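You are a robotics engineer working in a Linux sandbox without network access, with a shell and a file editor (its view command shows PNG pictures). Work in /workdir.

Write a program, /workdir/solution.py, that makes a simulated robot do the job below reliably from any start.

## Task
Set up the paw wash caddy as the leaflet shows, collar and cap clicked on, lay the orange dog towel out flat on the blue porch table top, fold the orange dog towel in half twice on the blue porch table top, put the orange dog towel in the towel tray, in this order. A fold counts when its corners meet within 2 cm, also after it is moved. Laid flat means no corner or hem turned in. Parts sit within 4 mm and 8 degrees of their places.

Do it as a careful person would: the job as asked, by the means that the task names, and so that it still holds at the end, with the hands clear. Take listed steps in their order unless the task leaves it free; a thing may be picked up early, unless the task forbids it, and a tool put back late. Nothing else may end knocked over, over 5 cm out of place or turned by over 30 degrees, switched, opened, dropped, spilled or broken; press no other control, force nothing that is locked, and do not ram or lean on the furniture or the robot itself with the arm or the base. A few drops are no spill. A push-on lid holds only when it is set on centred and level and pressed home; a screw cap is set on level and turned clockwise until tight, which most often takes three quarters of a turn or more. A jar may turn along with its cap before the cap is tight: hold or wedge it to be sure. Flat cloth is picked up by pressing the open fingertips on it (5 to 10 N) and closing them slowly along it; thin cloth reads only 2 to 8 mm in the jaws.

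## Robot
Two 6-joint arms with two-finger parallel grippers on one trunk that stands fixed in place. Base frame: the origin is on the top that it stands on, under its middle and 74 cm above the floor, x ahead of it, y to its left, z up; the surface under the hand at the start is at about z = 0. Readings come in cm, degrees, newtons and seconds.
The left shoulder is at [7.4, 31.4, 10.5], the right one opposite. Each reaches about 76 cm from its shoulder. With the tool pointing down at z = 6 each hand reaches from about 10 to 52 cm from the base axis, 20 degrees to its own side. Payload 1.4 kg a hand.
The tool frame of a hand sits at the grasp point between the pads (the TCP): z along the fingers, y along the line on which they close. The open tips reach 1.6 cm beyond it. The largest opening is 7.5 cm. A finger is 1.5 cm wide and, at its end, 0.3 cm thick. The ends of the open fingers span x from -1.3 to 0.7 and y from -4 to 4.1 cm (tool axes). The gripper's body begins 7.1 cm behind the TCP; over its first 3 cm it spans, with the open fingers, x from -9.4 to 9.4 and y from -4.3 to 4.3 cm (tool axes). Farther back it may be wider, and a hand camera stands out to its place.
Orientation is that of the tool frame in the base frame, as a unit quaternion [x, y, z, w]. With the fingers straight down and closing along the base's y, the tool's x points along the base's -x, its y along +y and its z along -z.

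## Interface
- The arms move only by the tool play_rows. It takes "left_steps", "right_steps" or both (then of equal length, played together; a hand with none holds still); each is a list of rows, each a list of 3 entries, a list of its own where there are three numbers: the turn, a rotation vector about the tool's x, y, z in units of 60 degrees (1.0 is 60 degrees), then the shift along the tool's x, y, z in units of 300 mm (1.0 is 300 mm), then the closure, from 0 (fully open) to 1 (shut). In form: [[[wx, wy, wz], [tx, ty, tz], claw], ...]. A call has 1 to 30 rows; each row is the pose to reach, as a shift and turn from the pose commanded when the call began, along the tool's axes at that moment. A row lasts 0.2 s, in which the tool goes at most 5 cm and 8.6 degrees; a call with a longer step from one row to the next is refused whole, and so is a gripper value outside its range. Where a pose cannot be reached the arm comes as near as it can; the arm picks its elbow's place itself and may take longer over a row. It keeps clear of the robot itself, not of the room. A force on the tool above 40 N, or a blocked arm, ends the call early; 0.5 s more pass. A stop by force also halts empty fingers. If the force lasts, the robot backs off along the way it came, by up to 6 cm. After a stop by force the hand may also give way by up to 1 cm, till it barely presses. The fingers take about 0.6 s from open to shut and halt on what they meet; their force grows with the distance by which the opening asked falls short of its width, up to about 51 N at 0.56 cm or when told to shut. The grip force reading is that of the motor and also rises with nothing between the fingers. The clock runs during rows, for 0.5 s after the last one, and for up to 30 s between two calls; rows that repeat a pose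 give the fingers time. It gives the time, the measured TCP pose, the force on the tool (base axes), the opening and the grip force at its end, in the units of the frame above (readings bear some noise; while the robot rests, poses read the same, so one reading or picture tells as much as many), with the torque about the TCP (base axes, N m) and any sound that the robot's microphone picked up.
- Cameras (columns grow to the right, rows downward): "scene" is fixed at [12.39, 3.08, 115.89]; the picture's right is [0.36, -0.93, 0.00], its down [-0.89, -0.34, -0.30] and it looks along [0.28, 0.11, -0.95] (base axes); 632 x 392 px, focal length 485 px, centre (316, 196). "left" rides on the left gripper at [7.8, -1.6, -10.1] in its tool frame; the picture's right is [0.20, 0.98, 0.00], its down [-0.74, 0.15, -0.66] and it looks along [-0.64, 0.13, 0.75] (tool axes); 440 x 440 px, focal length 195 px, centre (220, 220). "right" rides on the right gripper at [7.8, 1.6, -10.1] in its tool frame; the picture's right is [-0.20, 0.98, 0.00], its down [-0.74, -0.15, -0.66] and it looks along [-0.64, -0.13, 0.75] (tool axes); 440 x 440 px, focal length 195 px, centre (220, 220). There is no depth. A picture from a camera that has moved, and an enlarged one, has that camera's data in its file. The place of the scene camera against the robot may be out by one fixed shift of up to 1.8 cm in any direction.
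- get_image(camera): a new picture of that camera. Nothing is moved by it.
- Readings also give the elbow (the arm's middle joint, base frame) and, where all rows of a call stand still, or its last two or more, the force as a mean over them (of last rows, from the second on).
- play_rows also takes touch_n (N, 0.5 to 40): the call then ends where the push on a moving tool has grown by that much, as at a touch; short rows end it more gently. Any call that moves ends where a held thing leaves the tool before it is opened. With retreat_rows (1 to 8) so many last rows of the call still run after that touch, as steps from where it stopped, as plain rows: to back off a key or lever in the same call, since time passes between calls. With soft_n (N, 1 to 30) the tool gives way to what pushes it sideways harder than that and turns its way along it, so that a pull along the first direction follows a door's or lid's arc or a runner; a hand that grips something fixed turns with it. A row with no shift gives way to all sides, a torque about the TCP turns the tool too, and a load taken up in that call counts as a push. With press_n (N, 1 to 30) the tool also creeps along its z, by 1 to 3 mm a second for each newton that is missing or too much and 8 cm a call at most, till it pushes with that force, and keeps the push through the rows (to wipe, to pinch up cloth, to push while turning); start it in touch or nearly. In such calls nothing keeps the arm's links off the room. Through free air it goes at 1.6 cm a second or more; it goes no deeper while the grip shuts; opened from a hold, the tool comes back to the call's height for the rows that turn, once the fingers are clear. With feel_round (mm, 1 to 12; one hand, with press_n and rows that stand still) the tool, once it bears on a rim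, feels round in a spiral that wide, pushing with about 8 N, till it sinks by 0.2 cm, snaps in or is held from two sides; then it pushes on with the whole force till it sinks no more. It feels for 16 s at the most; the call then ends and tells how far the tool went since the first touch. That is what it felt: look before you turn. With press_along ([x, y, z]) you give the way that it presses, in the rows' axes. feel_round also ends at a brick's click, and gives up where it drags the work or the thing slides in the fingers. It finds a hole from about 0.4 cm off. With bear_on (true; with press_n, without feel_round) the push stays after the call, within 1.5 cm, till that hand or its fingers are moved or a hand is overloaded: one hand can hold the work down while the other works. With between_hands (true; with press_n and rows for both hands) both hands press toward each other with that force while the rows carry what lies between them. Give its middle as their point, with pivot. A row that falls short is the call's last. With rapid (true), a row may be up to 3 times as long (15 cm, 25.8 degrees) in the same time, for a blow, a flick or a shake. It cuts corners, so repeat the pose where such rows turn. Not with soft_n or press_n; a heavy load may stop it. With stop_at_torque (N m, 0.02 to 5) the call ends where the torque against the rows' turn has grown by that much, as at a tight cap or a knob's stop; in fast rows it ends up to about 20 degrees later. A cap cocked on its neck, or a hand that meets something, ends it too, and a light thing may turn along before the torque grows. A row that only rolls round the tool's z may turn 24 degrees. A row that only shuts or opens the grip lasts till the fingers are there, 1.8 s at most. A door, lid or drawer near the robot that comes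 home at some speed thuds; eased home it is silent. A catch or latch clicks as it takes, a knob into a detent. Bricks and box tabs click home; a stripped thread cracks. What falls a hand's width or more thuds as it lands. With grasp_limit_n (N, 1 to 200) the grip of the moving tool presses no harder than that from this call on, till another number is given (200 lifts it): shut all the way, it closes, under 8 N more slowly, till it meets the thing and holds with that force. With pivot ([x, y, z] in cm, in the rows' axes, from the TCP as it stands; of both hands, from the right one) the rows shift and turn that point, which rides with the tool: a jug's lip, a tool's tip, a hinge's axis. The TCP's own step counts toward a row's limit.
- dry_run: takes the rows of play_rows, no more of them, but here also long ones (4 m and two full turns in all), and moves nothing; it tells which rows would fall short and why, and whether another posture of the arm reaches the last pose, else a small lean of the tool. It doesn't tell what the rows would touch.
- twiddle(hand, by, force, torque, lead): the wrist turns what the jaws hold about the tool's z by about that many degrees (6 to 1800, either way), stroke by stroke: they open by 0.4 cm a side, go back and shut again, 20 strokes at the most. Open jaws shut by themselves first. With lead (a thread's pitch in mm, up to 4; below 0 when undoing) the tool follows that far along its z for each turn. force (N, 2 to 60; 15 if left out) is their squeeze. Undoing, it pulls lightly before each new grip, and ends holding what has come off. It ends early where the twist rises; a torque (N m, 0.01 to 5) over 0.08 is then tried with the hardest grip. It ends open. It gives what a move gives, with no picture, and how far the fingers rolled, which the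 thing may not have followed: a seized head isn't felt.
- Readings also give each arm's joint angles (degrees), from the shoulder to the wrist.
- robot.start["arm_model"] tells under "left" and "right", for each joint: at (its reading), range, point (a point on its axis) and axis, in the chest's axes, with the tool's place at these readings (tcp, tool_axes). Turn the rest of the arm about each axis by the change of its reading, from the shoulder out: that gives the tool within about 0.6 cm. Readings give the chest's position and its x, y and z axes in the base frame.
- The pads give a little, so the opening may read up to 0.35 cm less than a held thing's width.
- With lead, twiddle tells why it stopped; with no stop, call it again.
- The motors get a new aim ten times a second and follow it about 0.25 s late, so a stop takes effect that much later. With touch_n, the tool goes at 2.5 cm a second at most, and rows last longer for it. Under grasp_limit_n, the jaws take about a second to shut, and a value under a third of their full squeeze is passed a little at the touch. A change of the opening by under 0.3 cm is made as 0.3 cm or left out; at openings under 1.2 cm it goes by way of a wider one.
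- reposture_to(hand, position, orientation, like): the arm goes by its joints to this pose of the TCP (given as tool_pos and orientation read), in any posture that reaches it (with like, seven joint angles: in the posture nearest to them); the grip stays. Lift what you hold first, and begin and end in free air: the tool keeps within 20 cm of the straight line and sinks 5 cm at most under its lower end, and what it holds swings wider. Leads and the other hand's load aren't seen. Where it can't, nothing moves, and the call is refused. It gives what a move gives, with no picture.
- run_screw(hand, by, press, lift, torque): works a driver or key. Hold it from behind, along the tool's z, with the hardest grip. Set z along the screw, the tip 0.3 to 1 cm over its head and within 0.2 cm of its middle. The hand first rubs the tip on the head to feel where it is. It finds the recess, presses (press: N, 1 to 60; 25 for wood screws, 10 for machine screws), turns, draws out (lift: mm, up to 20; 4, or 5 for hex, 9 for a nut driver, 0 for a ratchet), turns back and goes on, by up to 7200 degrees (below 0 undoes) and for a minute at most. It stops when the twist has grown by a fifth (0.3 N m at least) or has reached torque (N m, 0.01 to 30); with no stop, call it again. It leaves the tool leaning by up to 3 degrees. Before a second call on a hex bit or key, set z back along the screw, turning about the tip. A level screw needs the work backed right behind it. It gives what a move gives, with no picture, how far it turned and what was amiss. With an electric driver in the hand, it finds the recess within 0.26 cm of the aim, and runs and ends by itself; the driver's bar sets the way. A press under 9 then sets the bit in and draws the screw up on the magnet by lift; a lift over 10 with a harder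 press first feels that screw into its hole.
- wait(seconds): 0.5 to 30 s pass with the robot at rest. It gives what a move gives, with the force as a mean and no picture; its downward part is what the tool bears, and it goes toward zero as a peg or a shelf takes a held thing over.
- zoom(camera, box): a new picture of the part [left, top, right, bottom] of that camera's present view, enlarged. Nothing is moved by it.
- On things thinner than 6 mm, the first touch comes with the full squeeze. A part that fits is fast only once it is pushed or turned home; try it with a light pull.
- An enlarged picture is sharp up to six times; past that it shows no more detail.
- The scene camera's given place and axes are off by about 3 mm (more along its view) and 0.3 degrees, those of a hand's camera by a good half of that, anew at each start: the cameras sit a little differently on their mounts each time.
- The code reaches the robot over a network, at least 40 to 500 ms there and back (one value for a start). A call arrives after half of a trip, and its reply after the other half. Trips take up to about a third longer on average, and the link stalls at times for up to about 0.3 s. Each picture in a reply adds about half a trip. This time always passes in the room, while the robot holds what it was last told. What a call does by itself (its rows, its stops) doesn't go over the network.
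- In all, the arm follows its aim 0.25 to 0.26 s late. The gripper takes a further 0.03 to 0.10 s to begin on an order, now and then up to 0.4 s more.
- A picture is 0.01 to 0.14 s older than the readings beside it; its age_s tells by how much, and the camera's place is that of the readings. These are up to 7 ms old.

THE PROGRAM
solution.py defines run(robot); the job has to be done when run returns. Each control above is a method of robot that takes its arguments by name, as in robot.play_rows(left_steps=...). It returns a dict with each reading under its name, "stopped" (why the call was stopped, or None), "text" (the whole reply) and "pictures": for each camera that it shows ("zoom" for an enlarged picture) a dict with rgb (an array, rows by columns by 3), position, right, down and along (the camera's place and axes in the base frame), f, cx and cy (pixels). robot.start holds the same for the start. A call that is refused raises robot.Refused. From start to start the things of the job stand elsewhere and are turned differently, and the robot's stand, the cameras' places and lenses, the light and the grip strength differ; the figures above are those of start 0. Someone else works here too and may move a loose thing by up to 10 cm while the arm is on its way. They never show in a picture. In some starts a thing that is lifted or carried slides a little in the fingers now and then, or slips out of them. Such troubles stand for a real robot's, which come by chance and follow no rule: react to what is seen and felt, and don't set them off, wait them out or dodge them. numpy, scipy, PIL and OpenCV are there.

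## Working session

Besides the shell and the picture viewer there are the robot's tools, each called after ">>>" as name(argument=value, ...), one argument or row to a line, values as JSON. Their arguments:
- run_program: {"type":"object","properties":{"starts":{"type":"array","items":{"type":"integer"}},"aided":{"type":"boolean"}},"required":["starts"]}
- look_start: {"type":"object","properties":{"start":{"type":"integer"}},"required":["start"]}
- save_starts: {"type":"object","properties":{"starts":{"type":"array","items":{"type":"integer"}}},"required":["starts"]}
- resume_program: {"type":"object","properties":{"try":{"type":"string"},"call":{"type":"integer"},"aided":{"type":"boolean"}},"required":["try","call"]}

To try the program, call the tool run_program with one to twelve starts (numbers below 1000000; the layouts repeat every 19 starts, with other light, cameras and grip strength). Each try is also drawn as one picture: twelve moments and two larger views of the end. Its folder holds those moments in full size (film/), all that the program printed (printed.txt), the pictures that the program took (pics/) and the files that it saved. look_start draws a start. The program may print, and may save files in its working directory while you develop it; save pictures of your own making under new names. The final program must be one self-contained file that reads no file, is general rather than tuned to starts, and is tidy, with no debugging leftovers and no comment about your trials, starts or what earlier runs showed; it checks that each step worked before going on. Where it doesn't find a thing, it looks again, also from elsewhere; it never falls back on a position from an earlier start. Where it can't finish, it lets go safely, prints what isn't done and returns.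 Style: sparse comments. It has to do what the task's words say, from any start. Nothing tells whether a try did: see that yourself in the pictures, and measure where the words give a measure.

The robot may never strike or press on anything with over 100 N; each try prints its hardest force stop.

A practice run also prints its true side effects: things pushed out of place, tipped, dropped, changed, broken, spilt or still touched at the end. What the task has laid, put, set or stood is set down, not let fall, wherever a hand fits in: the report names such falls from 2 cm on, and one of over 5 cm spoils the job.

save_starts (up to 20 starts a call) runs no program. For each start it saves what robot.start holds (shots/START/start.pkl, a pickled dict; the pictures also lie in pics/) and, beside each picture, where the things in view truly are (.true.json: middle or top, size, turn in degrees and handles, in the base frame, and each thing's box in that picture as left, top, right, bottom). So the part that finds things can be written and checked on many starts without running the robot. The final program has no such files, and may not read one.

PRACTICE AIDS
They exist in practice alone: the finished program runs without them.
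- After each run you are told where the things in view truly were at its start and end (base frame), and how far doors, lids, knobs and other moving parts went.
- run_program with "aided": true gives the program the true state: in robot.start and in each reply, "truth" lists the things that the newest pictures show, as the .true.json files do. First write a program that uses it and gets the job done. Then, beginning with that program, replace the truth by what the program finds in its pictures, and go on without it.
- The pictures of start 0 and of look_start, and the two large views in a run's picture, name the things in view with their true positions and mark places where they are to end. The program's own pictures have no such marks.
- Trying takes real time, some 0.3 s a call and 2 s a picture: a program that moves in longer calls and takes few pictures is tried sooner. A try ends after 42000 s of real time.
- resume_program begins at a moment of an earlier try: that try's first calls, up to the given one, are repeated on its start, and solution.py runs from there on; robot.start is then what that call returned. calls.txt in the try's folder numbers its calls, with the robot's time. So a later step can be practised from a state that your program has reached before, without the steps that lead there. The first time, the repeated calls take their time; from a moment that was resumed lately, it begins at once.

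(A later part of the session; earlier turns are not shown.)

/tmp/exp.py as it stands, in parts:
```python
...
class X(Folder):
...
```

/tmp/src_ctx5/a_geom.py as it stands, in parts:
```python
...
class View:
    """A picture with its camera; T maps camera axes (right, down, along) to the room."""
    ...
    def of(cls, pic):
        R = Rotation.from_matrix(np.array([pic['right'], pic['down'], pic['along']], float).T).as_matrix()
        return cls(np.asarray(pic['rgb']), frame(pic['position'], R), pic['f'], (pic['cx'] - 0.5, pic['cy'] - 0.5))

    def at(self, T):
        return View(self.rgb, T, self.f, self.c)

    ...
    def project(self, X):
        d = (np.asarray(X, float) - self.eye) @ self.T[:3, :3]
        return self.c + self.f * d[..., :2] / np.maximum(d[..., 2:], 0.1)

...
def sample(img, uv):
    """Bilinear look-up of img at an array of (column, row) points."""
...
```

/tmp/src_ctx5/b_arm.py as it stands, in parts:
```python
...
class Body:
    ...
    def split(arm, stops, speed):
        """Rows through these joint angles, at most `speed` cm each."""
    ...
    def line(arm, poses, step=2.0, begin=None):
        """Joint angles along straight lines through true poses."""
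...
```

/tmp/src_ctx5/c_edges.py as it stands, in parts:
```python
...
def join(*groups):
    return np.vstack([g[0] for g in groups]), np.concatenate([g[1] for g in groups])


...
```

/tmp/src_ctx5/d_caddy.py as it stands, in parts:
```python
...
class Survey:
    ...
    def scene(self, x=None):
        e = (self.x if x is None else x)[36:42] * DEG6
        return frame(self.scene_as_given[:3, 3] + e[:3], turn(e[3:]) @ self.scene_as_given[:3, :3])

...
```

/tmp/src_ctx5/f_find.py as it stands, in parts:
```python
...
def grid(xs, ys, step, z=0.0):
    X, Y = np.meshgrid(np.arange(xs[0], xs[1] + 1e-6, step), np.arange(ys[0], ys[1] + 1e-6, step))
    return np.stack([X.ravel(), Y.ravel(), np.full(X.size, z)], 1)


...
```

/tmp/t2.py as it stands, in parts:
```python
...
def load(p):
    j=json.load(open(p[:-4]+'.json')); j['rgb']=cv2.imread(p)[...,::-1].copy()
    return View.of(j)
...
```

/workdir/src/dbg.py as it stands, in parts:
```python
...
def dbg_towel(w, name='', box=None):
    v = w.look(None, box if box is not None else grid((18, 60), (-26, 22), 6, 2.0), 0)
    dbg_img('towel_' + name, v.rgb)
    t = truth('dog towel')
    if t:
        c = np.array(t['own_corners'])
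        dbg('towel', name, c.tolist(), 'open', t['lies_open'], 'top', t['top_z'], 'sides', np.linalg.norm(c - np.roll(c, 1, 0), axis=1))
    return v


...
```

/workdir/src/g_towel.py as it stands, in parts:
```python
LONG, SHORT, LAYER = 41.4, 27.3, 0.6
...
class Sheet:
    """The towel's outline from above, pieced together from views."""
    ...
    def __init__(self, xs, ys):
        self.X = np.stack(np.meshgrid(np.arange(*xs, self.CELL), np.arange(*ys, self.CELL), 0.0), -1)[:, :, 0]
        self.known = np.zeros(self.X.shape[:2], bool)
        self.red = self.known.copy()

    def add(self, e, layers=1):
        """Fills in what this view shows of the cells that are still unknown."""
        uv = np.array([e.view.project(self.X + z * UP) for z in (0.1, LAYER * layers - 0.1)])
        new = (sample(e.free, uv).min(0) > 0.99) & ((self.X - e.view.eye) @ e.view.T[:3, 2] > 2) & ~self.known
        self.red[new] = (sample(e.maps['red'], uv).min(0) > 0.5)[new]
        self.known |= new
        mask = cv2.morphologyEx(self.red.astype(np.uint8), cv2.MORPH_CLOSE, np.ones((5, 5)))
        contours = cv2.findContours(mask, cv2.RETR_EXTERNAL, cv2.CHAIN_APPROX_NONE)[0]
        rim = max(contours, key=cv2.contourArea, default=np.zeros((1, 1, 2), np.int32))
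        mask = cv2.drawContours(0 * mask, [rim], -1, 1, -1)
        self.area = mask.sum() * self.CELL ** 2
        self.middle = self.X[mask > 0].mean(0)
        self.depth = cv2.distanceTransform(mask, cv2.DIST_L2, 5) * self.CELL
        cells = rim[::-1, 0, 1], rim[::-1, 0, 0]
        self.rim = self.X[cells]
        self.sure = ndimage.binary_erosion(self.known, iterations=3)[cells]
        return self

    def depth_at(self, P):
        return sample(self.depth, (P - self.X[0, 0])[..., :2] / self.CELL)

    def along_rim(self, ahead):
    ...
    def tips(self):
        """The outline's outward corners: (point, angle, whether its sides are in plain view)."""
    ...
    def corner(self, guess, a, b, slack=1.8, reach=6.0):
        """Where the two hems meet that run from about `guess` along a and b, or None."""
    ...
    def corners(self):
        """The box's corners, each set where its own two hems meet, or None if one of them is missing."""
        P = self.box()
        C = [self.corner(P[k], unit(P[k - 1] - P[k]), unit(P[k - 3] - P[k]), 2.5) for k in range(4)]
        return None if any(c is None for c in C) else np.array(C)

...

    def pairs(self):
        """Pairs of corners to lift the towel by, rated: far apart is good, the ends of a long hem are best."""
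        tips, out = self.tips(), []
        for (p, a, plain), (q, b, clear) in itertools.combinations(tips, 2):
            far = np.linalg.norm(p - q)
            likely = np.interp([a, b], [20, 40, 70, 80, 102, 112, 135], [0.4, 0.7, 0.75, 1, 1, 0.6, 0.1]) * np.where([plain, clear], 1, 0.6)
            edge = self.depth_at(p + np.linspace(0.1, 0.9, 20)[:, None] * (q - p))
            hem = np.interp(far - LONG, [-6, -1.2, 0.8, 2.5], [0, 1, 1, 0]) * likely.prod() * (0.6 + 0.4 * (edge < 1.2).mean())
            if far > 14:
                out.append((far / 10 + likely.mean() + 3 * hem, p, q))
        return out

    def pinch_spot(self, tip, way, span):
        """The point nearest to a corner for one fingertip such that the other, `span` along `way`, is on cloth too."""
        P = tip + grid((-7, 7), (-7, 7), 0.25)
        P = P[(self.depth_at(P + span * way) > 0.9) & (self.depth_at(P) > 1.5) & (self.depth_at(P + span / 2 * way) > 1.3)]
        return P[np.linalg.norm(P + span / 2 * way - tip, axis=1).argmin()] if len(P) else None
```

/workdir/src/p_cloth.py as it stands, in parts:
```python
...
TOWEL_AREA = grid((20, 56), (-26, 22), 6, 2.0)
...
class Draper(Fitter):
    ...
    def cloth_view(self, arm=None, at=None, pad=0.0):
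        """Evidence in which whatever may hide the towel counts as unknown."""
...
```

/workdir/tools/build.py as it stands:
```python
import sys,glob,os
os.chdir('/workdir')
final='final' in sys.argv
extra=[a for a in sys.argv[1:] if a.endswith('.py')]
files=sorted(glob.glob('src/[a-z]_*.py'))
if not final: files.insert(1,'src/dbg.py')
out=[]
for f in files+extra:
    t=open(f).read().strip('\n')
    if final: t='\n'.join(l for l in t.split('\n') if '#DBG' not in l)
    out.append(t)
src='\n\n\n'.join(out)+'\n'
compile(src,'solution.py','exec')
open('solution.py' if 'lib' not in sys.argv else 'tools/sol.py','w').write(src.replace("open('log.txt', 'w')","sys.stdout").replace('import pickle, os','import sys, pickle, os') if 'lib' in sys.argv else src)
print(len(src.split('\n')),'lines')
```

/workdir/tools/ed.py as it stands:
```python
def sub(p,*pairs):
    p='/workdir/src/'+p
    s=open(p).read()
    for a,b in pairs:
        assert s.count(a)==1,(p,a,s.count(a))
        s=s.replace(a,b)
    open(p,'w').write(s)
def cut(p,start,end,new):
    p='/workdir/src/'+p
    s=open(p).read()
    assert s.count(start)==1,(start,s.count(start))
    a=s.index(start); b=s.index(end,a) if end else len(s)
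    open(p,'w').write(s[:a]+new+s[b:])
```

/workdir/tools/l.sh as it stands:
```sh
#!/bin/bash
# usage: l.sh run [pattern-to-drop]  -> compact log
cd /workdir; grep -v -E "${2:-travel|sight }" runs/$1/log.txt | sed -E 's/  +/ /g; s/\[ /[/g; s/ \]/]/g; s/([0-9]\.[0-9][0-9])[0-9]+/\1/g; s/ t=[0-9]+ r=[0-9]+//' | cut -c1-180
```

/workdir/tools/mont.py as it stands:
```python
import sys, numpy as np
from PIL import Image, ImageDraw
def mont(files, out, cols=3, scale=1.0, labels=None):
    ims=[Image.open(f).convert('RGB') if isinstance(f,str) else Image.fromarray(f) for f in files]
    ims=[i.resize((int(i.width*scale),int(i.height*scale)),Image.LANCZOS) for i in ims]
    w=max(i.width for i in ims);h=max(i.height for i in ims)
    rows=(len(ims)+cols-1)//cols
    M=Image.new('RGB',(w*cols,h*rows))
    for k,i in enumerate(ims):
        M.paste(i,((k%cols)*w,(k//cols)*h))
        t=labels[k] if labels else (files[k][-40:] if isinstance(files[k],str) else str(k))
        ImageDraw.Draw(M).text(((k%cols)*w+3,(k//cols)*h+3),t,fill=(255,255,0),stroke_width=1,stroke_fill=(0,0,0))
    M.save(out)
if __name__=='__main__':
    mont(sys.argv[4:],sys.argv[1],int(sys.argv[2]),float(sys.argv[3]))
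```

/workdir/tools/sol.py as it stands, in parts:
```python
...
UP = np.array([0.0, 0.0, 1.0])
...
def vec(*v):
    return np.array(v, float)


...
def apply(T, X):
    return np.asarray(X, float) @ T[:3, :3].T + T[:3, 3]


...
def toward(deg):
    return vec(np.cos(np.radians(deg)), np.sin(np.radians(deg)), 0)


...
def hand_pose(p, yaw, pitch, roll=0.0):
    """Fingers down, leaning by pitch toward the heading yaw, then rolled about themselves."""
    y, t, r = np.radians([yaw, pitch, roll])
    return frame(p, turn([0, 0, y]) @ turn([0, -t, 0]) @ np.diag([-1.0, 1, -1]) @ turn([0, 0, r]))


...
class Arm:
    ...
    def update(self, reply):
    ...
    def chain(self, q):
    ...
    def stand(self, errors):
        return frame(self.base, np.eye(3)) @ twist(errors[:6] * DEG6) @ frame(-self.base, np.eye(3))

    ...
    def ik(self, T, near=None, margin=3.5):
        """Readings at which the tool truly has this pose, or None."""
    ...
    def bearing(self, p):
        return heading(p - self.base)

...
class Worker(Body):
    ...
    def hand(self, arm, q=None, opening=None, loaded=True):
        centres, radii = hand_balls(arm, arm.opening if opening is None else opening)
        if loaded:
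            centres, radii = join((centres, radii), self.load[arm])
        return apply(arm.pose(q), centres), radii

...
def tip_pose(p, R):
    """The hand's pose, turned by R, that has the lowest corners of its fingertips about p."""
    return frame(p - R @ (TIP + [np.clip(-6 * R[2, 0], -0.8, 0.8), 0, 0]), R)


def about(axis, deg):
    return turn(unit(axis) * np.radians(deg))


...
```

```bash
cd /workdir && for s in 41 43 44 46; do echo == $s; tools/l.sh 038_start$s | awk '/edge/{f=1} f' | grep -E "pair|FAILED|STOPPED|grip |edge|flat\?" | cut -c1-150 | head -24; done
```

```text
== 41
[368] edge 19.25 [21.75 -0.72 0.]
[372] pair 4.1 [55.15 7.45 0.] [31.6 -14.45 0.] 32.15 toward
[379] grip 0.74 0.69
[391] pair 6.8 [24.7 -20. 0.] [27.7 21.4 0.] 41.50 toward
[398] grip 0.39 0.67
[410] pair 5.3 [22.15 25.75 0.] [19.75 -13.55 0.] 39.37 toward
[417] grip 0.64 0.71
[428] pair 5.5 [27.25 -23.3 0.] [20.8 20.95 0.] 44.71 toward
[435] grip 0.71 0.39
[446] pair 6.7 [28. -18.35 0.] [38.65 20.5 0.] 40.28 outward
[453] grip 0.44 0.39
[454] FAILED the right hand cannot reach [17. -20. 31.]
[471] STOPPED the towel was not found
== 43
[311] edge 14.25 [18. -1.23 0.]
[315] pair 4.1 [50.65 9.7 0.] [29.2 -12.95 0.] 31.19 toward
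[322] grip 0.3 0.65
[335] pair 5.4 [23.65 26.05 0.] [20.05 -20.75 0.] 46.93 toward
[342] grip 0.46 0.42
[352] pair 4.9 [39.7 -1.7 0.] [18.85 28.6 0.] 36.78 outward
[359] grip 0.46 0.42
[359] FAILED the left hand cannot reach [18. 22. 26.]
[368] pair 5.4 [12.7 -17. 0.] [38.65 8.95 0.] 36.69 outward
[375] grip 0.42 0.42
[375] FAILED the right hand cannot reach [14. -17. 28.]
[384] pair 4.2 [19.15 -18.8 0.] [25.9 20.65 0.] 40.02 toward
[391] grip 0.65 0.42
[402] pair 5.0 [33.7 -2.9 0.] [13.3 27.4 0.] 36.52 outward
[409] grip 0.0 0.42
[411] FAILED a hand was stopped: out of reach
[413] STOPPED the left hand cannot reach [13. 25. 11.]
== 44
[303] edge 19.75 [22.25 -1.77 0.]
[307] pair 3.9 [39.4 -17.6 0.] [50.65 10.45 0.] 30.22 toward
[314] grip 0.96 0.41
[326] pair 5.5 [38.5 12.85 0.] [21.4 -20.9 0.] 37.83 toward
[333] grip 0.43 0.41
[343] pair 7.0 [43.75 14.95 0.] [22.3 -20.75 0.] 41.64 outward
[350] grip 0.55 0.43
[351] FAILED the right hand cannot reach [18. -21. 31.]
[368] STOPPED the towel was not found
== 46
[324] edge 19.5 [22. -0.99 0.]
[328] pair 3.7 [50.2 3.7 0.] [35.2 -20.75 0.] 28.68 toward
[335] grip 1.06 0.88
[347] pair 5.9 [26.5 17.8 0.] [21.4 -20.75 0.] 38.88 toward
[354] grip 1.06 0.42
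[365] pair 5.4 [22.45 -18.65 0.] [17.05 22.6 0.] 41.60 toward
[372] grip 0.0 0.42
[374] FAILED the fingers missed the towel
[378] pair 5.2 [17.8 22.75 0.] [22.6 -19.1 0.] 42.12 toward
[385] grip 0.36 0.42
[397] pair 5.3 [44.8 -2.6 0.] [20.05 25.45 0.] 37.40 outward
[404] grip 0.46 0.13
[405] FAILED the towel slipped out of the fingers
[415] pair 4.8 [25.15 -19.7 0.] [19.75 22.45 0.] 42.49 toward
[422] grip 0.64 0.41
[434] pair 5.1 [44.05 -1.55 0.] [23.8 30.85 0.] 38.20 outward
[441] grip 0.48 0.38
[443] FAILED the right hand cannot reach [18. -21. 31.]
[457] pair 2.8 [19.3 -2.6 0.] [10. -20.45 0.] 20.12 None
[457] pair 2.2 [16.3 -17.45 0.] [19.3 -2.6 0.] 15.14 None
[457] pair 2.0 [19.15 -8. 0.] [10. -20.45 0.] 15.45 None
[457] pair 2.0 [11.05 -4.25 0.] [10. -20.45 0.] 16.23 None
[457] pair 1.7 [16.3 -17.45 0.] [11.05 -4.25 0.] 14.20 None
[459] FAILED a hand was stopped: out of reach
```

```bash
cd /workdir && python3 tools/mont.py v/a.png 6 1.0 $(ls runs/038_start41/d*sheet.jpg | head -6) $(ls runs/038_start43/d*sheet.jpg | head -6) $(ls runs/038_start44/d*sheet.jpg | head -3) $(ls runs/038_start46/d*sheet.jpg | head -3) $(ls runs/038_start38/d*sheet.jpg | head -6) $(ls runs/038_start45/d*sheet.jpg | head -6)
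```

```text
(no output)
```

View /workdir/v/a.png

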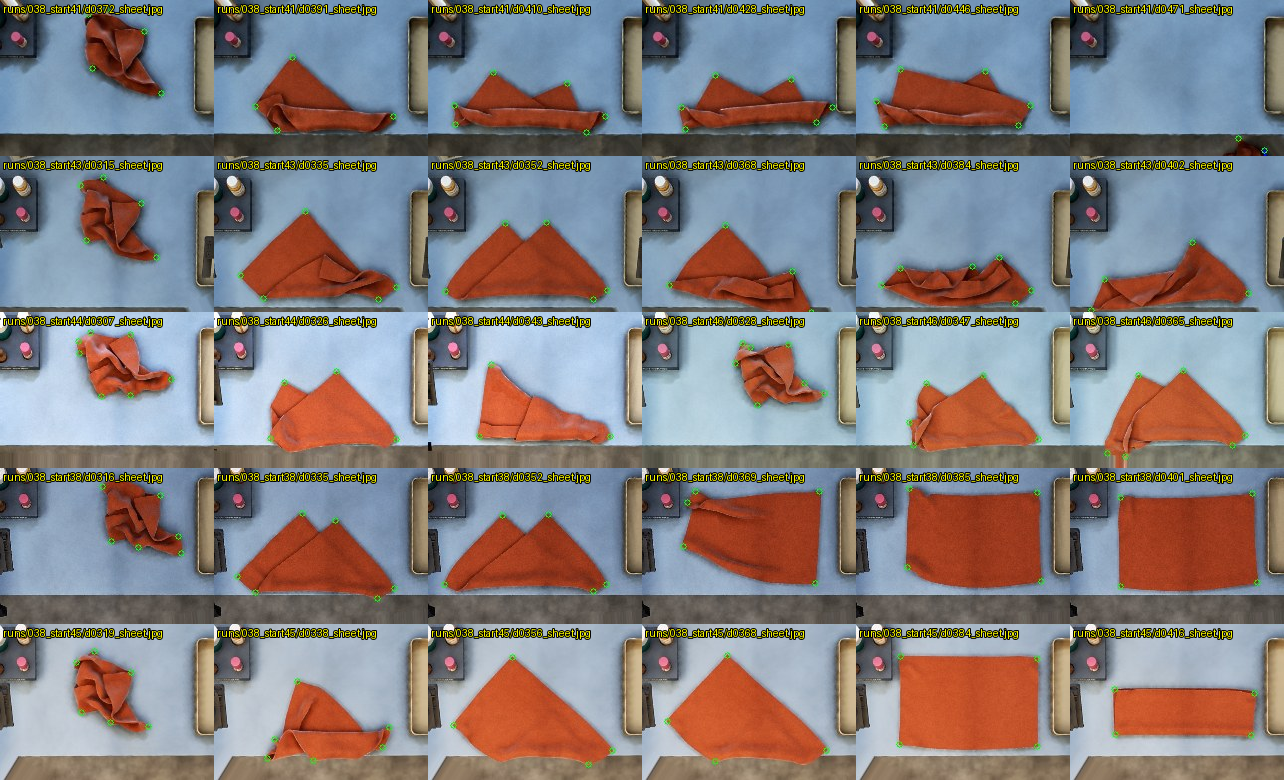

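```bash
cd /workdir && echo "P=dict(side2=0.5)" > /tmp/p.py && cp /tmp/exp.py /tmp/exp042.py && python3 tools/build.py /tmp/p.py lib && cat > /tmp/t1.py <<'E'
import sys; sys.path.insert(0,'/workdir/tools')
import sol
from sol import *
class Rb: pass
for k,v in list(vars(sol).items()):
    if isinstance(v,type) and v.__module__=='sol': pass
import types
m=types.ModuleType('<run_path>'); m.__dict__.update(vars(sol)); sys.modules['<run_path>']=m
w=pickle.load(open('/workdir/runs/038_start41/ck_spread_446.pkl','rb'))[0]
w.__class__=Folder
arm=w.right
print(arm.range, arm.base, arm.errors)
for yaw in (0,45,-45,90):
  print('yaw',yaw)
  for z in (24,27,30):
    row=[]
    for x in (18,20,22,24,26,28,30):
        p=vec(x,-19,z)
        ok=[]
        for lean in range(-40,80,4):
            axis=np.cross(toward(arm.bearing(p)),UP)
            T=tip_pose(p,about(axis,lean)@hand_pose(p,yaw,0)[:3,:3])
            q=arm.ik(T,margin=6)
            if q is not None:
                c,r=w.hand(arm,q,0.5)
                P=apply(arm.stand(arm.errors),arm.chain(q+arm.errors[6:12])[1])
                ok.append((lean,np.round(q).astype(int).tolist()))
        row.append((x,ok[0][0],ok[-1][0]) if ok else (x,))
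    print(z,row)
E
python3 /tmp/t1.py; grep -h "reply" runs/038_start4[1346]/log.txt | cut -c1-260 | tail -8
```

```text
2411 lines
[[-148.  173.]
 [ -88.  118.]
 [   2.  175.]
 [ -88.   88.]
 [   2.  178.]
 [-118.  118.]] [  6.   -29.99   0.  ] [ 1.3   0.54 -0.11 -0.2  -1.04  0.02  0.21  0.39  1.25  3.36  0.3  -1.89  0.13 -0.24 -0.02  0.05 -0.01 -0.1 ]
yaw 0
24 [(18, 36, 76), (20, 32, 72), (22, 28, 76), (24, 28, 76), (26, 24, 76), (28, 24, 76), (30, 24, 76)]
27 [(18, 44, 76), (20, 40, 72), (22, 36, 76), (24, 36, 76), (26, 32, 76), (28, 32, 76), (30, 32, 76)]
30 [(18, 76, 76), (20, 48, 68), (22, 44, 76), (24, 40, 76), (26, 40, 76), (28, 36, 76), (30, 36, 76)]
yaw 45
24 [(18, 32, 76), (20, 32, 76), (22, 28, 76), (24, 28, 76), (26, 24, 76), (28, 24, 76), (30, 24, 76)]
27 [(18, 40, 76), (20, 40, 76), (22, 36, 76), (24, 36, 76), (26, 32, 76), (28, 32, 76), (30, 32, 76)]
30 [(18, 48, 76), (20, 44, 76), (22, 44, 76), (24, 40, 76), (26, 40, 76), (28, 36, 76), (30, 36, 76)]
yaw -45
24 [(18,), (20, 36, 56), (22, 32, 76), (24, 28, 76), (26, 24, 76), (28, 24, 76), (30, 24, 76)]
27 [(18,), (20, 48, 52), (22, 40, 76), (24, 36, 76), (26, 32, 76), (28, 32, 76), (30, 28, 76)]
30 [(18,), (20,), (22, 44, 76), (24, 40, 76), (26, 40, 76), (28, 36, 76), (30, 36, 76)]
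yaw 90
24 [(18, 36, 76), (20, 32, 68), (22, 28, 76), (24, 28, 76), (26, 24, 76), (28, 24, 76), (30, 24, 76)]
27 [(18, 44, 76), (20, 40, 68), (22, 36, 76), (24, 36, 76), (26, 32, 76), (28, 32, 76), (30, 28, 76)]
30 [(18, 76, 76), (20, 48, 64), (22, 44, 76), (24, 40, 76), (26, 40, 76), (28, 36, 76), (30, 36, 76)]
[519 t=790 r=1485]    reply play_rows None {'right hand out of reach, approached as far as the arm can': "row 3 (row 3: the arm would meet the robot's body; short by 1.8 cm and 0.0 degrees)"}
[531 t=813 r=1505]    reply play_rows None {'right hand out of reach, approached as far as the arm can': "row 3 (row 3: the arm would meet the robot's body; short by 1.8 cm and 0.0 degrees)"}
[543 t=835 r=1526]    reply play_rows None {'right hand out of reach, approached as far as the arm can': "row 4 (row 4: the arm would meet the robot's body; short by 0.9 cm and 0.0 degrees)"}
[555 t=858 r=1547]    reply play_rows None {'right hand out of reach, approached as far as the arm can': "row 4 (row 4: the arm would meet the robot's body; short by 1.3 cm and 0.0 degrees)"}
[567 t=881 r=1568]    reply play_rows None {'right hand out of reach, approached as far as the arm can': "row 3 (row 3: the arm would meet the robot's body; short by 1.7 cm and 0.0 degrees)"}
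[579 t=904 r=1589]    reply play_rows None {'right hand out of reach, approached as far as the arm can': "row 2 (row 2: the arm would meet the robot's body; short by 0.5 cm and 0.0 degrees)"}
[591 t=927 r=1609]    reply play_rows None {'right hand out of reach, approached as far as the arm can': "row 3 (row 3: the arm would meet the robot's body; short by 1.9 cm and 0.0 degrees)"}
[603 t=950 r=1629]    reply play_rows None {'right hand out of reach, approached as far as the arm can': "row 3 (row 3: the arm would meet the robot's body; short by 1.7 cm and 0.0 degrees)"}
```

```bash
cd /workdir && cat src/f_find.py | sed -n 1,75p; ls runs/038_start41/pics | tail -12; grep -n -E "^(39[0-1]|409|410) " runs/038_start41/calls.txt | cut -c1-200; python3 - <<'E'
import json,glob
for s in range(19):
    for t in json.load(open(glob.glob(f'/workdir/shots/{s}/pics/*scene.true.json')[0])):
        if 'leaf' in t['name']: print(s,{k:v for k,v in t.items() if k in('centre','size','turn','turn_deg','top')},end='; ')
E
```

```text
# Hue (degrees), its spread, least saturation and the range of brightness, all against the table top.
COLOURS = {'teal': (176, 16, 0.42, -2.4, 0.2), 'lime': (253, 14, 0.5, -2.0, 0.5), 'pink': (18, 14, 0.42, -1.9, 0.3),
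           'amber': (300, 13, 0.42, -1.4, 0.4), 'wood': (312, 12, 0.38, -2.4, -0.3), 'wax': (293, 18, 0.18, -0.7, 0.7),
           'towel': (331, 10, 0.6, -2.8, 0.2)}
TABLE_TINT = vec(-0.17, 0.14)


def tints(rgb, blur=0.7):
    L = np.log(blurred(rgb, blur) + 4)
    return np.dstack([L[..., 0] - L[..., 1], L[..., 2] - L[..., 1], L.mean(2)])


def table_tone(view, blockers):
    """The tints of the bare table top in this view."""
    X = np.array([(x, y, 0) for x in range(24, 58) for y in range(-22, 68)], float)
    uv = view.project(X)
    t = sample(tints(view.rgb), uv[view.inside(uv) & ~hidden(view, X, blockers)])
    t = t[(np.abs(t[:, :2] - TABLE_TINT).max(1) < 0.3) & (t[:, 2] > np.median(t[:, 2]) - 0.15)]
    if len(t) < 20:
        raise Failed('the table top is not in view')
    return np.median(t[t[:, 1] - t[:, 0] >= np.percentile(t[:, 1] - t[:, 0], 30)], 0)


def ramp(v, lo, hi):
    return np.clip((v - lo) / (hi - lo), 0, 1)


def colour_maps(rgb, table, names=None):
    """How well each pixel fits each colour, from 0 to 1."""
    t = tints(rgb) - np.float32(np.r_[table[:2] - TABLE_TINT, table[2]])
    a, b, light = t[..., 0], t[..., 1], t[..., 2]
    hue, strength = np.degrees(np.arctan2(b, a)), np.hypot(a, b)
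    maps = {name: np.exp(-(wrap(hue - h) / (1.3 * spread)) ** 4) * ramp(strength, 0.6 * least, least)
            * ramp(light, lo - 0.3, lo) * ramp(light, hi + 0.3, hi)
            for name, (h, spread, least, lo, hi) in COLOURS.items() if names is None or name in names}
    if 'wood' in maps:
        maps['wood'] *= 1 - 0.8 * cv2.dilate(cv2.erode(maps['towel'], np.ones((3, 3))), np.ones((5, 5)))
    pale = ramp(np.hypot(a - 0.03, b + 0.04), 0.24, 0.14) * ramp(b - a, 0.2, 0.08)
    maps['white'] = pale * ramp(light, -1.3, -0.9)
    maps['label'] = ramp(np.hypot(a - 0.1, b + 0.13), 0.35, 0.2) * ramp(light, -1.4, -1.0)
    if 'wax' in maps:
        maps['wax'] = np.maximum(maps['wax'], ramp(light, -0.1, 0.1) * ramp(b, 0.0, -0.05) * ramp(strength, 0.4, 0.3))
    maps['red'] = ramp(a, 0.18, 0.46) * ramp(b, 0.15, 0.0)
    maps['bristle'] = ramp(np.hypot(a - 0.05, b + 0.15), 0.35, 0.2) * ramp(light, -0.1, -0.4) * ramp(light, -2.2, -1.8)
    return {name: m.astype(np.float32) for name, m in maps.items()}


def silhouette(view, part, T, grow=0.0):
    """Convex outline of a part in the picture."""
    P = np.vstack([ring(r + grow, z + grow * np.sign(z - 1), 14)[0] for r, z in zip(part.r[:-1], part.z[:-1])])
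    return cv2.convexHull(np.clip(view.project(apply(T, P)), -3000, 3000).astype(np.int32))


class Evidence:
    """The colours of a view, and which of its pixels are free of the robot and of what is known."""

    def __init__(self, view, table, blockers):
        self.view, self.maps = view, colour_maps(view.rgb, table)
        self.free = np.ones(view.rgb.shape[:2], np.float32)
        depth = (blockers[0] - view.eye) @ view.T[:3, 2]
        for uv, far, r in zip(view.project(blockers[0]), depth, blockers[1]):
            if far > r + 0.5 and np.abs(uv).max() < 3000:
                cv2.circle(self.free, (int(uv[0]), int(uv[1])), int(view.f * r / far + 1), 0, -1)
        self.free[[0, -1]], self.free[:, [0, -1]] = 0, 0

    def explain(self, part, T):
        if (T[:3, 3] - self.view.eye) @ self.view.T[:3, 2] > 4:
            cv2.fillConvexPoly(self.free, silhouette(self.view, part, T, 0.25), 0)

    def rate(self, part, R, spots):
        """For the part, turned by R, at each of these spots: how well it fits, and how much of it shows."""
        view = self.view
        P, N, area, colours = part.skin
        W = spots[:, None] + P @ R.T
        way = unit(view.eye - W)
491_zoom.json
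491_zoom.png
509_zoom.json
509_zoom.png
510_scene.json
510_scene.png
512_left.json
512_left.png
515_right.json
515_right.png
516_right.json
516_right.png
390:390 540.2 s play_rows
391:391 540.3 s zoom
409:409 578.6 s play_rows
410:410 578.7 s zoomTraceback (most recent call last):
  File "<stdin>", line 4, in <module>
TypeError: string indices must be integers, not 'str'
```

```bash
cd /workdir && cat > tools/ck.py <<'E'
import sys, types, pickle, json, glob, os
sys.path.insert(0,'/workdir/tools')
import sol
from sol import *
from PIL import Image
m=types.ModuleType('<run_path>'); m.__dict__.update(vars(sol)); sys.modules['<run_path>']=m
def load(f):
    w,n,truth=pickle.load(open(f,'rb')); w.__class__=Folder
    return w,n,truth
def pic(f):
    d=json.load(open(f[:-4]+'.json'))
    return d,np.array(Image.open(f).convert('RGB'))
E
cat > /tmp/t1.py <<'E'
import sys; sys.path.insert(0,'/workdir/tools')
from ck import *
print(pic('/workdir/runs/038_start41/pics/391_zoom.png')[0])
d=json.load(open(glob.glob('/workdir/shots/0/pics/*scene.true.json')[0]))
print(d.keys() if isinstance(d,dict) else d[0])
for s in range(19):
    d=json.load(open(glob.glob(f'/workdir/shots/{s}/pics/*scene.true.json')[0]))
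    for t in d['things']:
        if 'leaf' in t['name']: print(s,{k:v for k,v in t.items() if k not in('box','name')})
E
python3 /tmp/t1.py | cut -c1-330
```

```text
Traceback (most recent call last):
  File "/tmp/t1.py", line 3, in <module>
    print(pic('/workdir/runs/038_start41/pics/391_zoom.png')[0])
          ~~~^^^^^^^^^^^^^^^^^^^^^^^^^^^^^^^^^^^^^^^^^^^^^^^
  File "/workdir/tools/ck.py", line 11, in pic
    d=json.load(open(f[:-4]+'.json'))
                ~~~~^^^^^^^^^^^^^^^^
FileNotFoundError: [Errno 2] No such file or directory: '/workdir/runs/038_start41/pics/391_zoom.json'
```

```bash
cd /workdir && ls runs/038_start41/pics | wc -l; ls runs/038_start41/pics | grep png | tail -32 | tr '\n' ' '; cat runs/038_start41/pics/509_zoom.json | tr -d ' \n' | cut -c1-500; echo; python3 - <<'E'
import json,glob
for s in range(19):
    d=json.load(open(glob.glob(f'/workdir/shots/{s}/pics/*scene.true.json')[0]))
    L=[v for v in d.values() if isinstance(v,list) and v and isinstance(v[0],dict)][0] if isinstance(d,dict) else d
    for t in L:
        if 'leaf' in t['name']: print(s,[v for k,v in t.items() if k not in('box','name')][:3],end=' | ')
E
```

```text
412
365_zoom.png 367_zoom.png 378_zoom.png 381_scene.png 382_zoom.png 384_zoom.png 386_zoom.png 388_zoom.png 390_zoom.png 392_zoom.png 394_zoom.png 397_zoom.png 399_zoom.png 401_zoom.png 403_zoom.png 405_zoom.png 408_scene.png 409_zoom.png 412_zoom.png 426_zoom.png 432_zoom.png 446_zoom.png 452_zoom.png 465_zoom.png 472_zoom.png 484_zoom.png 491_zoom.png 509_zoom.png 510_scene.png 512_left.png 515_right.png 516_right.png {"position":[-0.5,-23.22,138.55],"right":[0.6225,-0.7826,0.0],"down":[-0.7348,-0.5845,-0.344],"along":[0.2692,0.2141,-0.939],"f":879.7,"cx":276.3,"cy":148.1,"age_s":0.128}

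3 [[74.1, 29.0, 13.3], [42.0, 19.3, 26.5], -87.0] | 4 [[72.4, 21.9, 13.3], [42.0, 19.3, 26.5], -89.0] | 5 [[69.8, 22.8, 13.3], [42.0, 19.3, 26.5], -75.0] | 10 [[74.1, 32.7, 13.3], [42.0, 19.3, 26.5], -99.0] | 17 [[79.7, 24.8, 13.3], [42.0, 19.3, 26.5], -100.0] | 
```

```bash
cd /workdir && cat >> tools/ck.py <<'E'
def pics(run):
    calls=[int(l.split()[0]) for l in open(run+'/calls.txt') if l[0].isdigit() and l.split()[3] in('zoom','get_image')]
    files=sorted(glob.glob(run+'/pics/*.png'),key=lambda f:int(os.path.basename(f).split('_')[0]))
    files=[f for f in files if int(os.path.basename(f).split('_')[0])>0]
    return calls,files
def view_of(f,T):
    d,rgb=pic(f); d['rgb']=rgb
    return View.of(d).at(T)
E
cat > /tmp/t1.py <<'E'
import sys; sys.path.insert(0,'/workdir/tools')
from ck import *
c,f=pics('/workdir/runs/038_start41'); print(len(c),len(f)); print(c[-14:],[os.path.basename(x) for x in f[-14:]])
print(open('/workdir/runs/038_start41/calls.txt').read()[:600])
E
python3 /tmp/t1.py | cut -c1-430
```

```text
203 203
[372, 385, 391, 404, 410, 422, 428, 440, 446, 463, 464, 466, 469, 470] ['412_zoom.png', '426_zoom.png', '432_zoom.png', '446_zoom.png', '452_zoom.png', '465_zoom.png', '472_zoom.png', '484_zoom.png', '491_zoom.png', '509_zoom.png', '510_scene.png', '512_left.png', '515_right.png', '516_right.png']
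1 0.8 s reposture_to
2 1.7 s reposture_to
3 5.6 s play_rows
4 8.3 s play_rows
5 8.4 s get_image
6 9.0 s zoom
7 12.9 s play_rows
8 13.0 s zoom
9 15.2 s play_rows
10 15.3 s zoom
11 19.2 s play_rows
12 19.3 s zoom
13 21.5 s play_rows
14 21.6 s zoom
15 23.9 s play_rows
16 24.1 s zoom
17 27.9 s play_rows
18 27.9 s zoom
19 30.3 s play_rows
20 30.4 s zoom
21 33.7 s play_rows
22 33.8 s zoom
23 37.0 s play_rows
24 37.1 s zoom
25 40.5 s play_rows
26 40.6 s zoom
27 43.8 s play_rows
28 43.9 s zoom
29 46.8 s play_rows
30 46.9 s zoom
31 50.1 s play_rows
32 50.2 s get_image
33 50.4 s get_image
34 52.6 s play
```

```bash
cd /workdir && cat > /tmp/t1.py <<'E'
import sys; sys.path.insert(0,'/workdir/tools')
from ck import *
import re
out=[];ims=[]
for run in sorted(glob.glob('/workdir/runs/038_start*')):
    c,f=pics(run)
    for ckf in sorted(glob.glob(run+'/ck_spread_*.pkl'))[:7]:
        w,n,tr=load(ckf)
        if n not in c or 'zoom' not in f[c.index(n)]: continue
        v=view_of(f[c.index(n)],w.survey.scene())
        w.look=lambda *a,**k: v
        e=w.cloth_view(None,TOWEL_AREA,3)
        s=Sheet((10,66),(-56,56)).add(e,1)
        if s.area<100: continue
        L=np.log(sample(v.rgb.astype(np.float32),v.project(s.X+0.4*UP))+6)
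        shade=L.mean(2)
        g=ndimage.gaussian_gradient_magnitude(shade,0.3/s.CELL)/s.CELL
        C=np.array([t for k,t in tr.items() if 'dog towel' in k][0]['own_corners'])
        im=np.clip(g*500*(s.depth>0.8)+40*(s.depth>0),0,255).astype(np.uint8); im=cv2.cvtColor(im,cv2.COLOR_GRAY2BGR)
        for p,a,pl in s.tips():
            near=(np.linalg.norm(s.X-p,axis=2)<6)&(s.depth>0.9)
            if near.sum()<20: continue
            d=np.linalg.norm(C[:,:2]+[.35,.4]-p[:2],axis=1).min()
            val=np.percentile(g[near],95)
            out.append((d,val,a))
            px=((p-s.X[0,0])[:2]/s.CELL).astype(int)
            cv2.circle(im,tuple(px.tolist()),8,(0,255,0) if d<2 else (0,0,255),2)
        ims.append(im[170:590,20:330].transpose(1,0,2)[::-1,::-1])
out=np.array(out)
print('true',np.sort(out[out[:,0]<2,1]).round(2)); print('false',np.sort(out[out[:,0]>=2,1]).round(2))
ims=[cv2.resize(np.ascontiguousarray(i),None,fx=.5,fy=.5,interpolation=cv2.INTER_AREA) for i in ims[:36]]
while len(ims)%6: ims.append(0*ims[0])
cv2.imwrite('/workdir/v/a.png',np.vstack([np.hstack(ims[k:k+6]) for k in range(0,len(ims),6)]))
E
python3 /tmp/t1.py | cut -c1-430
```

```text
true [0.06 0.06 0.06 0.06 0.06 0.06 0.07 0.07 0.07 0.07 0.07 0.07 0.07 0.07 0.07 0.08 0.08 0.08 0.08 0.08 0.08 0.08 0.08 0.09 0.09 0.09 0.09 0.09 0.09 0.1  0.1  0.1  0.1  0.1  0.1  0.1  0.1  0.11 0.11
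 0.11 0.11 0.12 0.12 0.13 0.13 0.13 0.13 0.13 0.15 0.15 0.15 0.16 0.17 0.18 0.18 0.19 0.2  0.2  0.2  0.21 0.24 0.25 0.25 0.26 0.29 0.34 0.35 0.35 0.39 0.42 0.44 0.52 0.53 0.57 0.59 0.6  0.61 0.63
 0.64 0.66 0.69 0.7  0.71 0.74 0.75 0.79 0.8  0.83 0.83 0.83 0.9  0.97 0.97 0.98 0.98 1.   1.03 1.23 1.26 1.32 1.39 1.41 1.45 1.53 1.58 1.62 1.65 1.81]
false [0.07 0.09 0.09 0.09 0.1  0.11 0.12 0.13 0.13 0.16 0.16 0.17 0.17 0.19 0.21 0.21 0.23 0.23 0.29 0.32 0.33 0.33 0.33 0.34 0.35 0.36 0.36 0.37 0.37 0.4  0.41 0.42 0.47 0.48 0.51 0.51 0.52 0.52 0.53
 0.53 0.55 0.55 0.58 0.6  0.6  0.61 0.63 0.65 0.69 0.73 0.75 0.76 0.77 0.77 0.78 0.81 0.82 0.83 0.85 0.86 0.86 0.88 0.92 0.94 0.94 0.97 0.98 1.04 1.1  1.14 1.14 1.16 1.18 1.24 1.26 1.29 1.35 1.36
 1.37 1.38 1.4  1.45 1.49 1.5 ]
```

View /workdir/v/a.png

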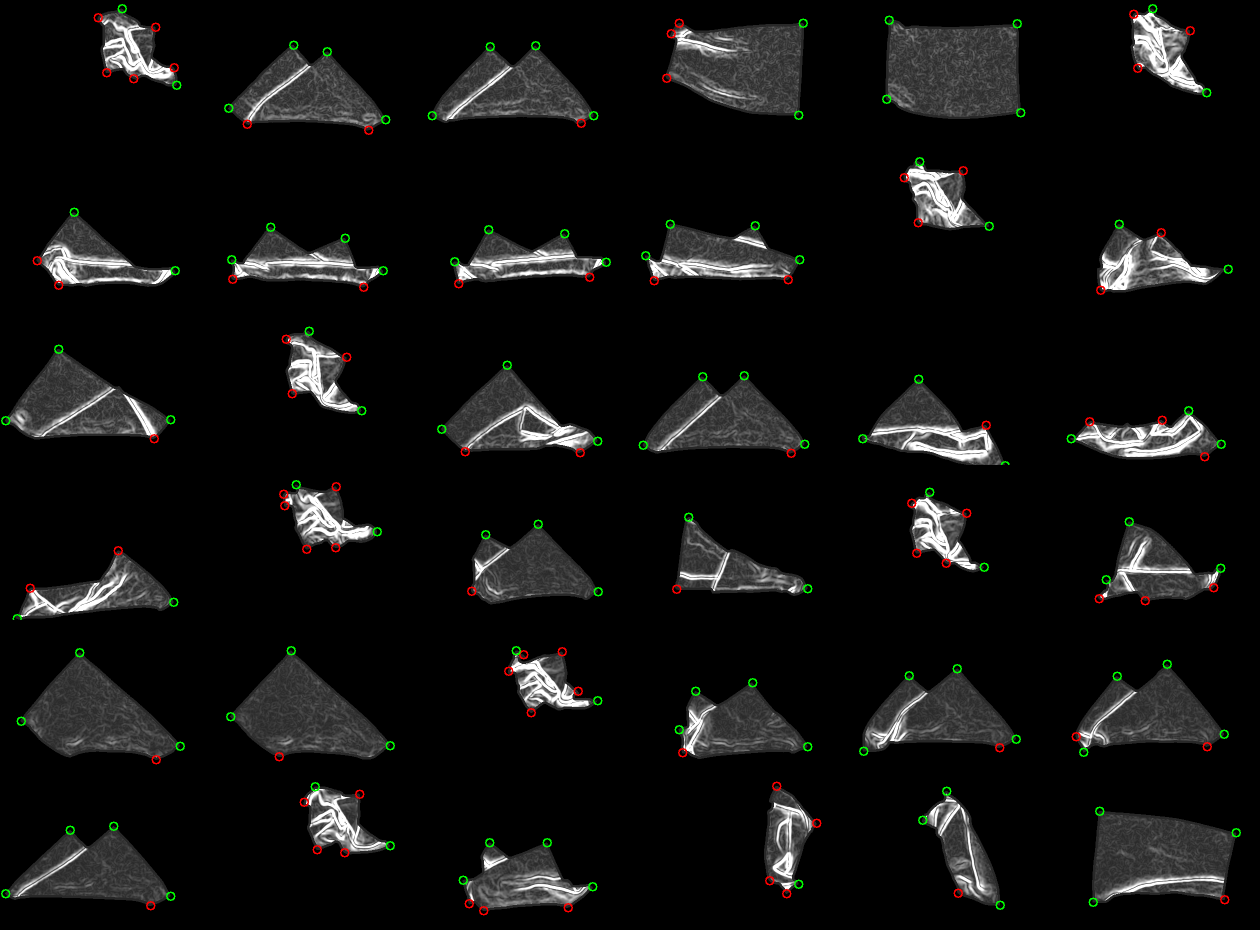

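```bash
cd /workdir
cat > /tmp/e.py <<'E'
import sys; sys.path.insert(0,'/workdir/tools')
from ed import *
sub('g_towel.py',
("        self.red = self.known.copy()\n","        self.red = self.known.copy()\n        self.steps = np.zeros(self.known.shape, np.float32)\n"),
("        self.known |= new\n","""        shade = np.log(sample(np.float32(e.view.rgb), uv[1]) + 6).mean(2)
        self.steps[new] = ndimage.gaussian_gradient_magnitude(shade, 2)[new] / self.CELL
        self.known |= new
"""),
("""    def depth_at(self, P):
        return sample(self.depth, (P - self.X[0, 0])[..., :2] / self.CELL)
""","""    def at(self, cells, P):
        return sample(cells, (P - self.X[0, 0])[..., :2] / self.CELL)

    def depth_at(self, P):
        return self.at(self.depth, P)

    def roughness(self, tip):
        \"\"\"How strongly the edges of other layers show near a corner.\"\"\"
        P = tip + grid((-5, 5), (-5, 5), 0.25)
        return np.percentile(np.r_[0, self.at(self.steps, P)[self.depth_at(P) > 0.9]], 95)
"""))
cut('g_towel.py',"    def pairs(self):",None,'''    def pairs(self):
        """Pairs of corners to lift the towel by, rated: far apart is good, the ends of a long hem are best."""
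        tips = [(p, np.interp(angle, [20, 40, 70, 80, 102, 112, 135], [0.4, 0.7, 0.8, 1, 1, 0.6, 0.1]) * (1 if plain else 0.6)
                 * np.interp(self.roughness(p), [0.2, 0.6], [1, 0.7])) for p, angle, plain in self.tips()]
        edges = np.float32((self.depth < 1.5) | ndimage.maximum_filter(self.steps > 0.35, 17))
        out = []
        for (p, a), (q, b) in itertools.combinations(tips, 2):
            far = np.linalg.norm(p - q)
            edge = self.at(edges, p + np.linspace(0.1, 0.9, 20)[:, None] * (q - p)).mean()
            hem = np.interp(far - LONG, [-10, -1.2, 0.8, 3], [0, 1, 1, 0]) * a * b * (0.5 + 0.5 * edge)
            if far > 14:
                out.append((far / 10 + (a + b) / 2 + 3 * hem, p, q))
        return out

    def pinch_spot(self, tip, way, span, edge):
        """The point nearest to a corner for one fingertip such that the other, `span` along `way`, is on cloth too."""
        P = tip + grid((-8, 8), (-8, 8), 0.25)
        P = P[(self.depth_at(P + span * way) > 0.9) & (self.depth_at(P) > 1.5) & (self.depth_at(P + span / 2 * way) > 1.3)
              & (P[:, 0] + min(0, span * way[0]) > edge)]
        return P[np.linalg.norm(P + span / 2 * way - tip, axis=1).argmin()] if len(P) else None
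''')
E
python3 /tmp/e.py && python3 tools/build.py /tmp/p.py lib && cat > /tmp/t1.py <<'E'
import sys; sys.path.insert(0,'/workdir/tools')
from ck import *
ims=[]
for run in sorted(glob.glob('/workdir/runs/038_start*')):
    c,f=pics(run)
    for ckf in sorted(glob.glob(run+'/ck_spread_*.pkl'))[:7]:
        w,n,tr=load(ckf)
        if n not in c or 'zoom' not in f[c.index(n)]: continue
        v=view_of(f[c.index(n)],w.survey.scene())
        w.look=lambda *a,**k: v
        e=w.cloth_view(None,TOWEL_AREA,3)
        s=Sheet((10,66),(-56,56)).add(e,1)
        if s.area<100: continue
        C=np.array([t for k,t in tr.items() if 'dog towel' in k][0]['own_corners'])
        im=np.ascontiguousarray(sample(v.rgb,v.project(s.X+0.4*UP))[...,::-1])
        px=lambda p: tuple(((p[:2]-s.X[0,0,:2])/s.CELL).astype(int).tolist())
        for k,p in enumerate(C): cv2.circle(im,px(p+[.35,.4,0]),7,(0,255,0) if k in(0,3) else (255,0,255),2)
        for k,(r,p,q) in enumerate(sorted(s.pairs(),key=lambda o:-o[0])[:2]):
            cv2.line(im,px(p),px(q),(255,255,255) if k==0 else (0,255,255),3-k*2)
        im=np.ascontiguousarray(im[170:590,20:330].transpose(1,0,2)[::-1,::-1])
        cv2.putText(im,' '.join('%.1f'%r[0] for r in sorted(s.pairs(),key=lambda o:-o[0])[:3]),(5,28),0,1,(0,0,0),2)
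        ims.append(im)
ims=[cv2.resize(i,None,fx=.5,fy=.5,interpolation=cv2.INTER_AREA) for i in ims[:36]]
while len(ims)%6: ims.append(0*ims[0])
cv2.imwrite('/workdir/v/a.png',np.vstack([np.hstack(ims[k:k+6]) for k in range(0,len(ims),6)]))
E
python3 /tmp/t1.py | cut -c1-430
```

```text
2425 lines
```

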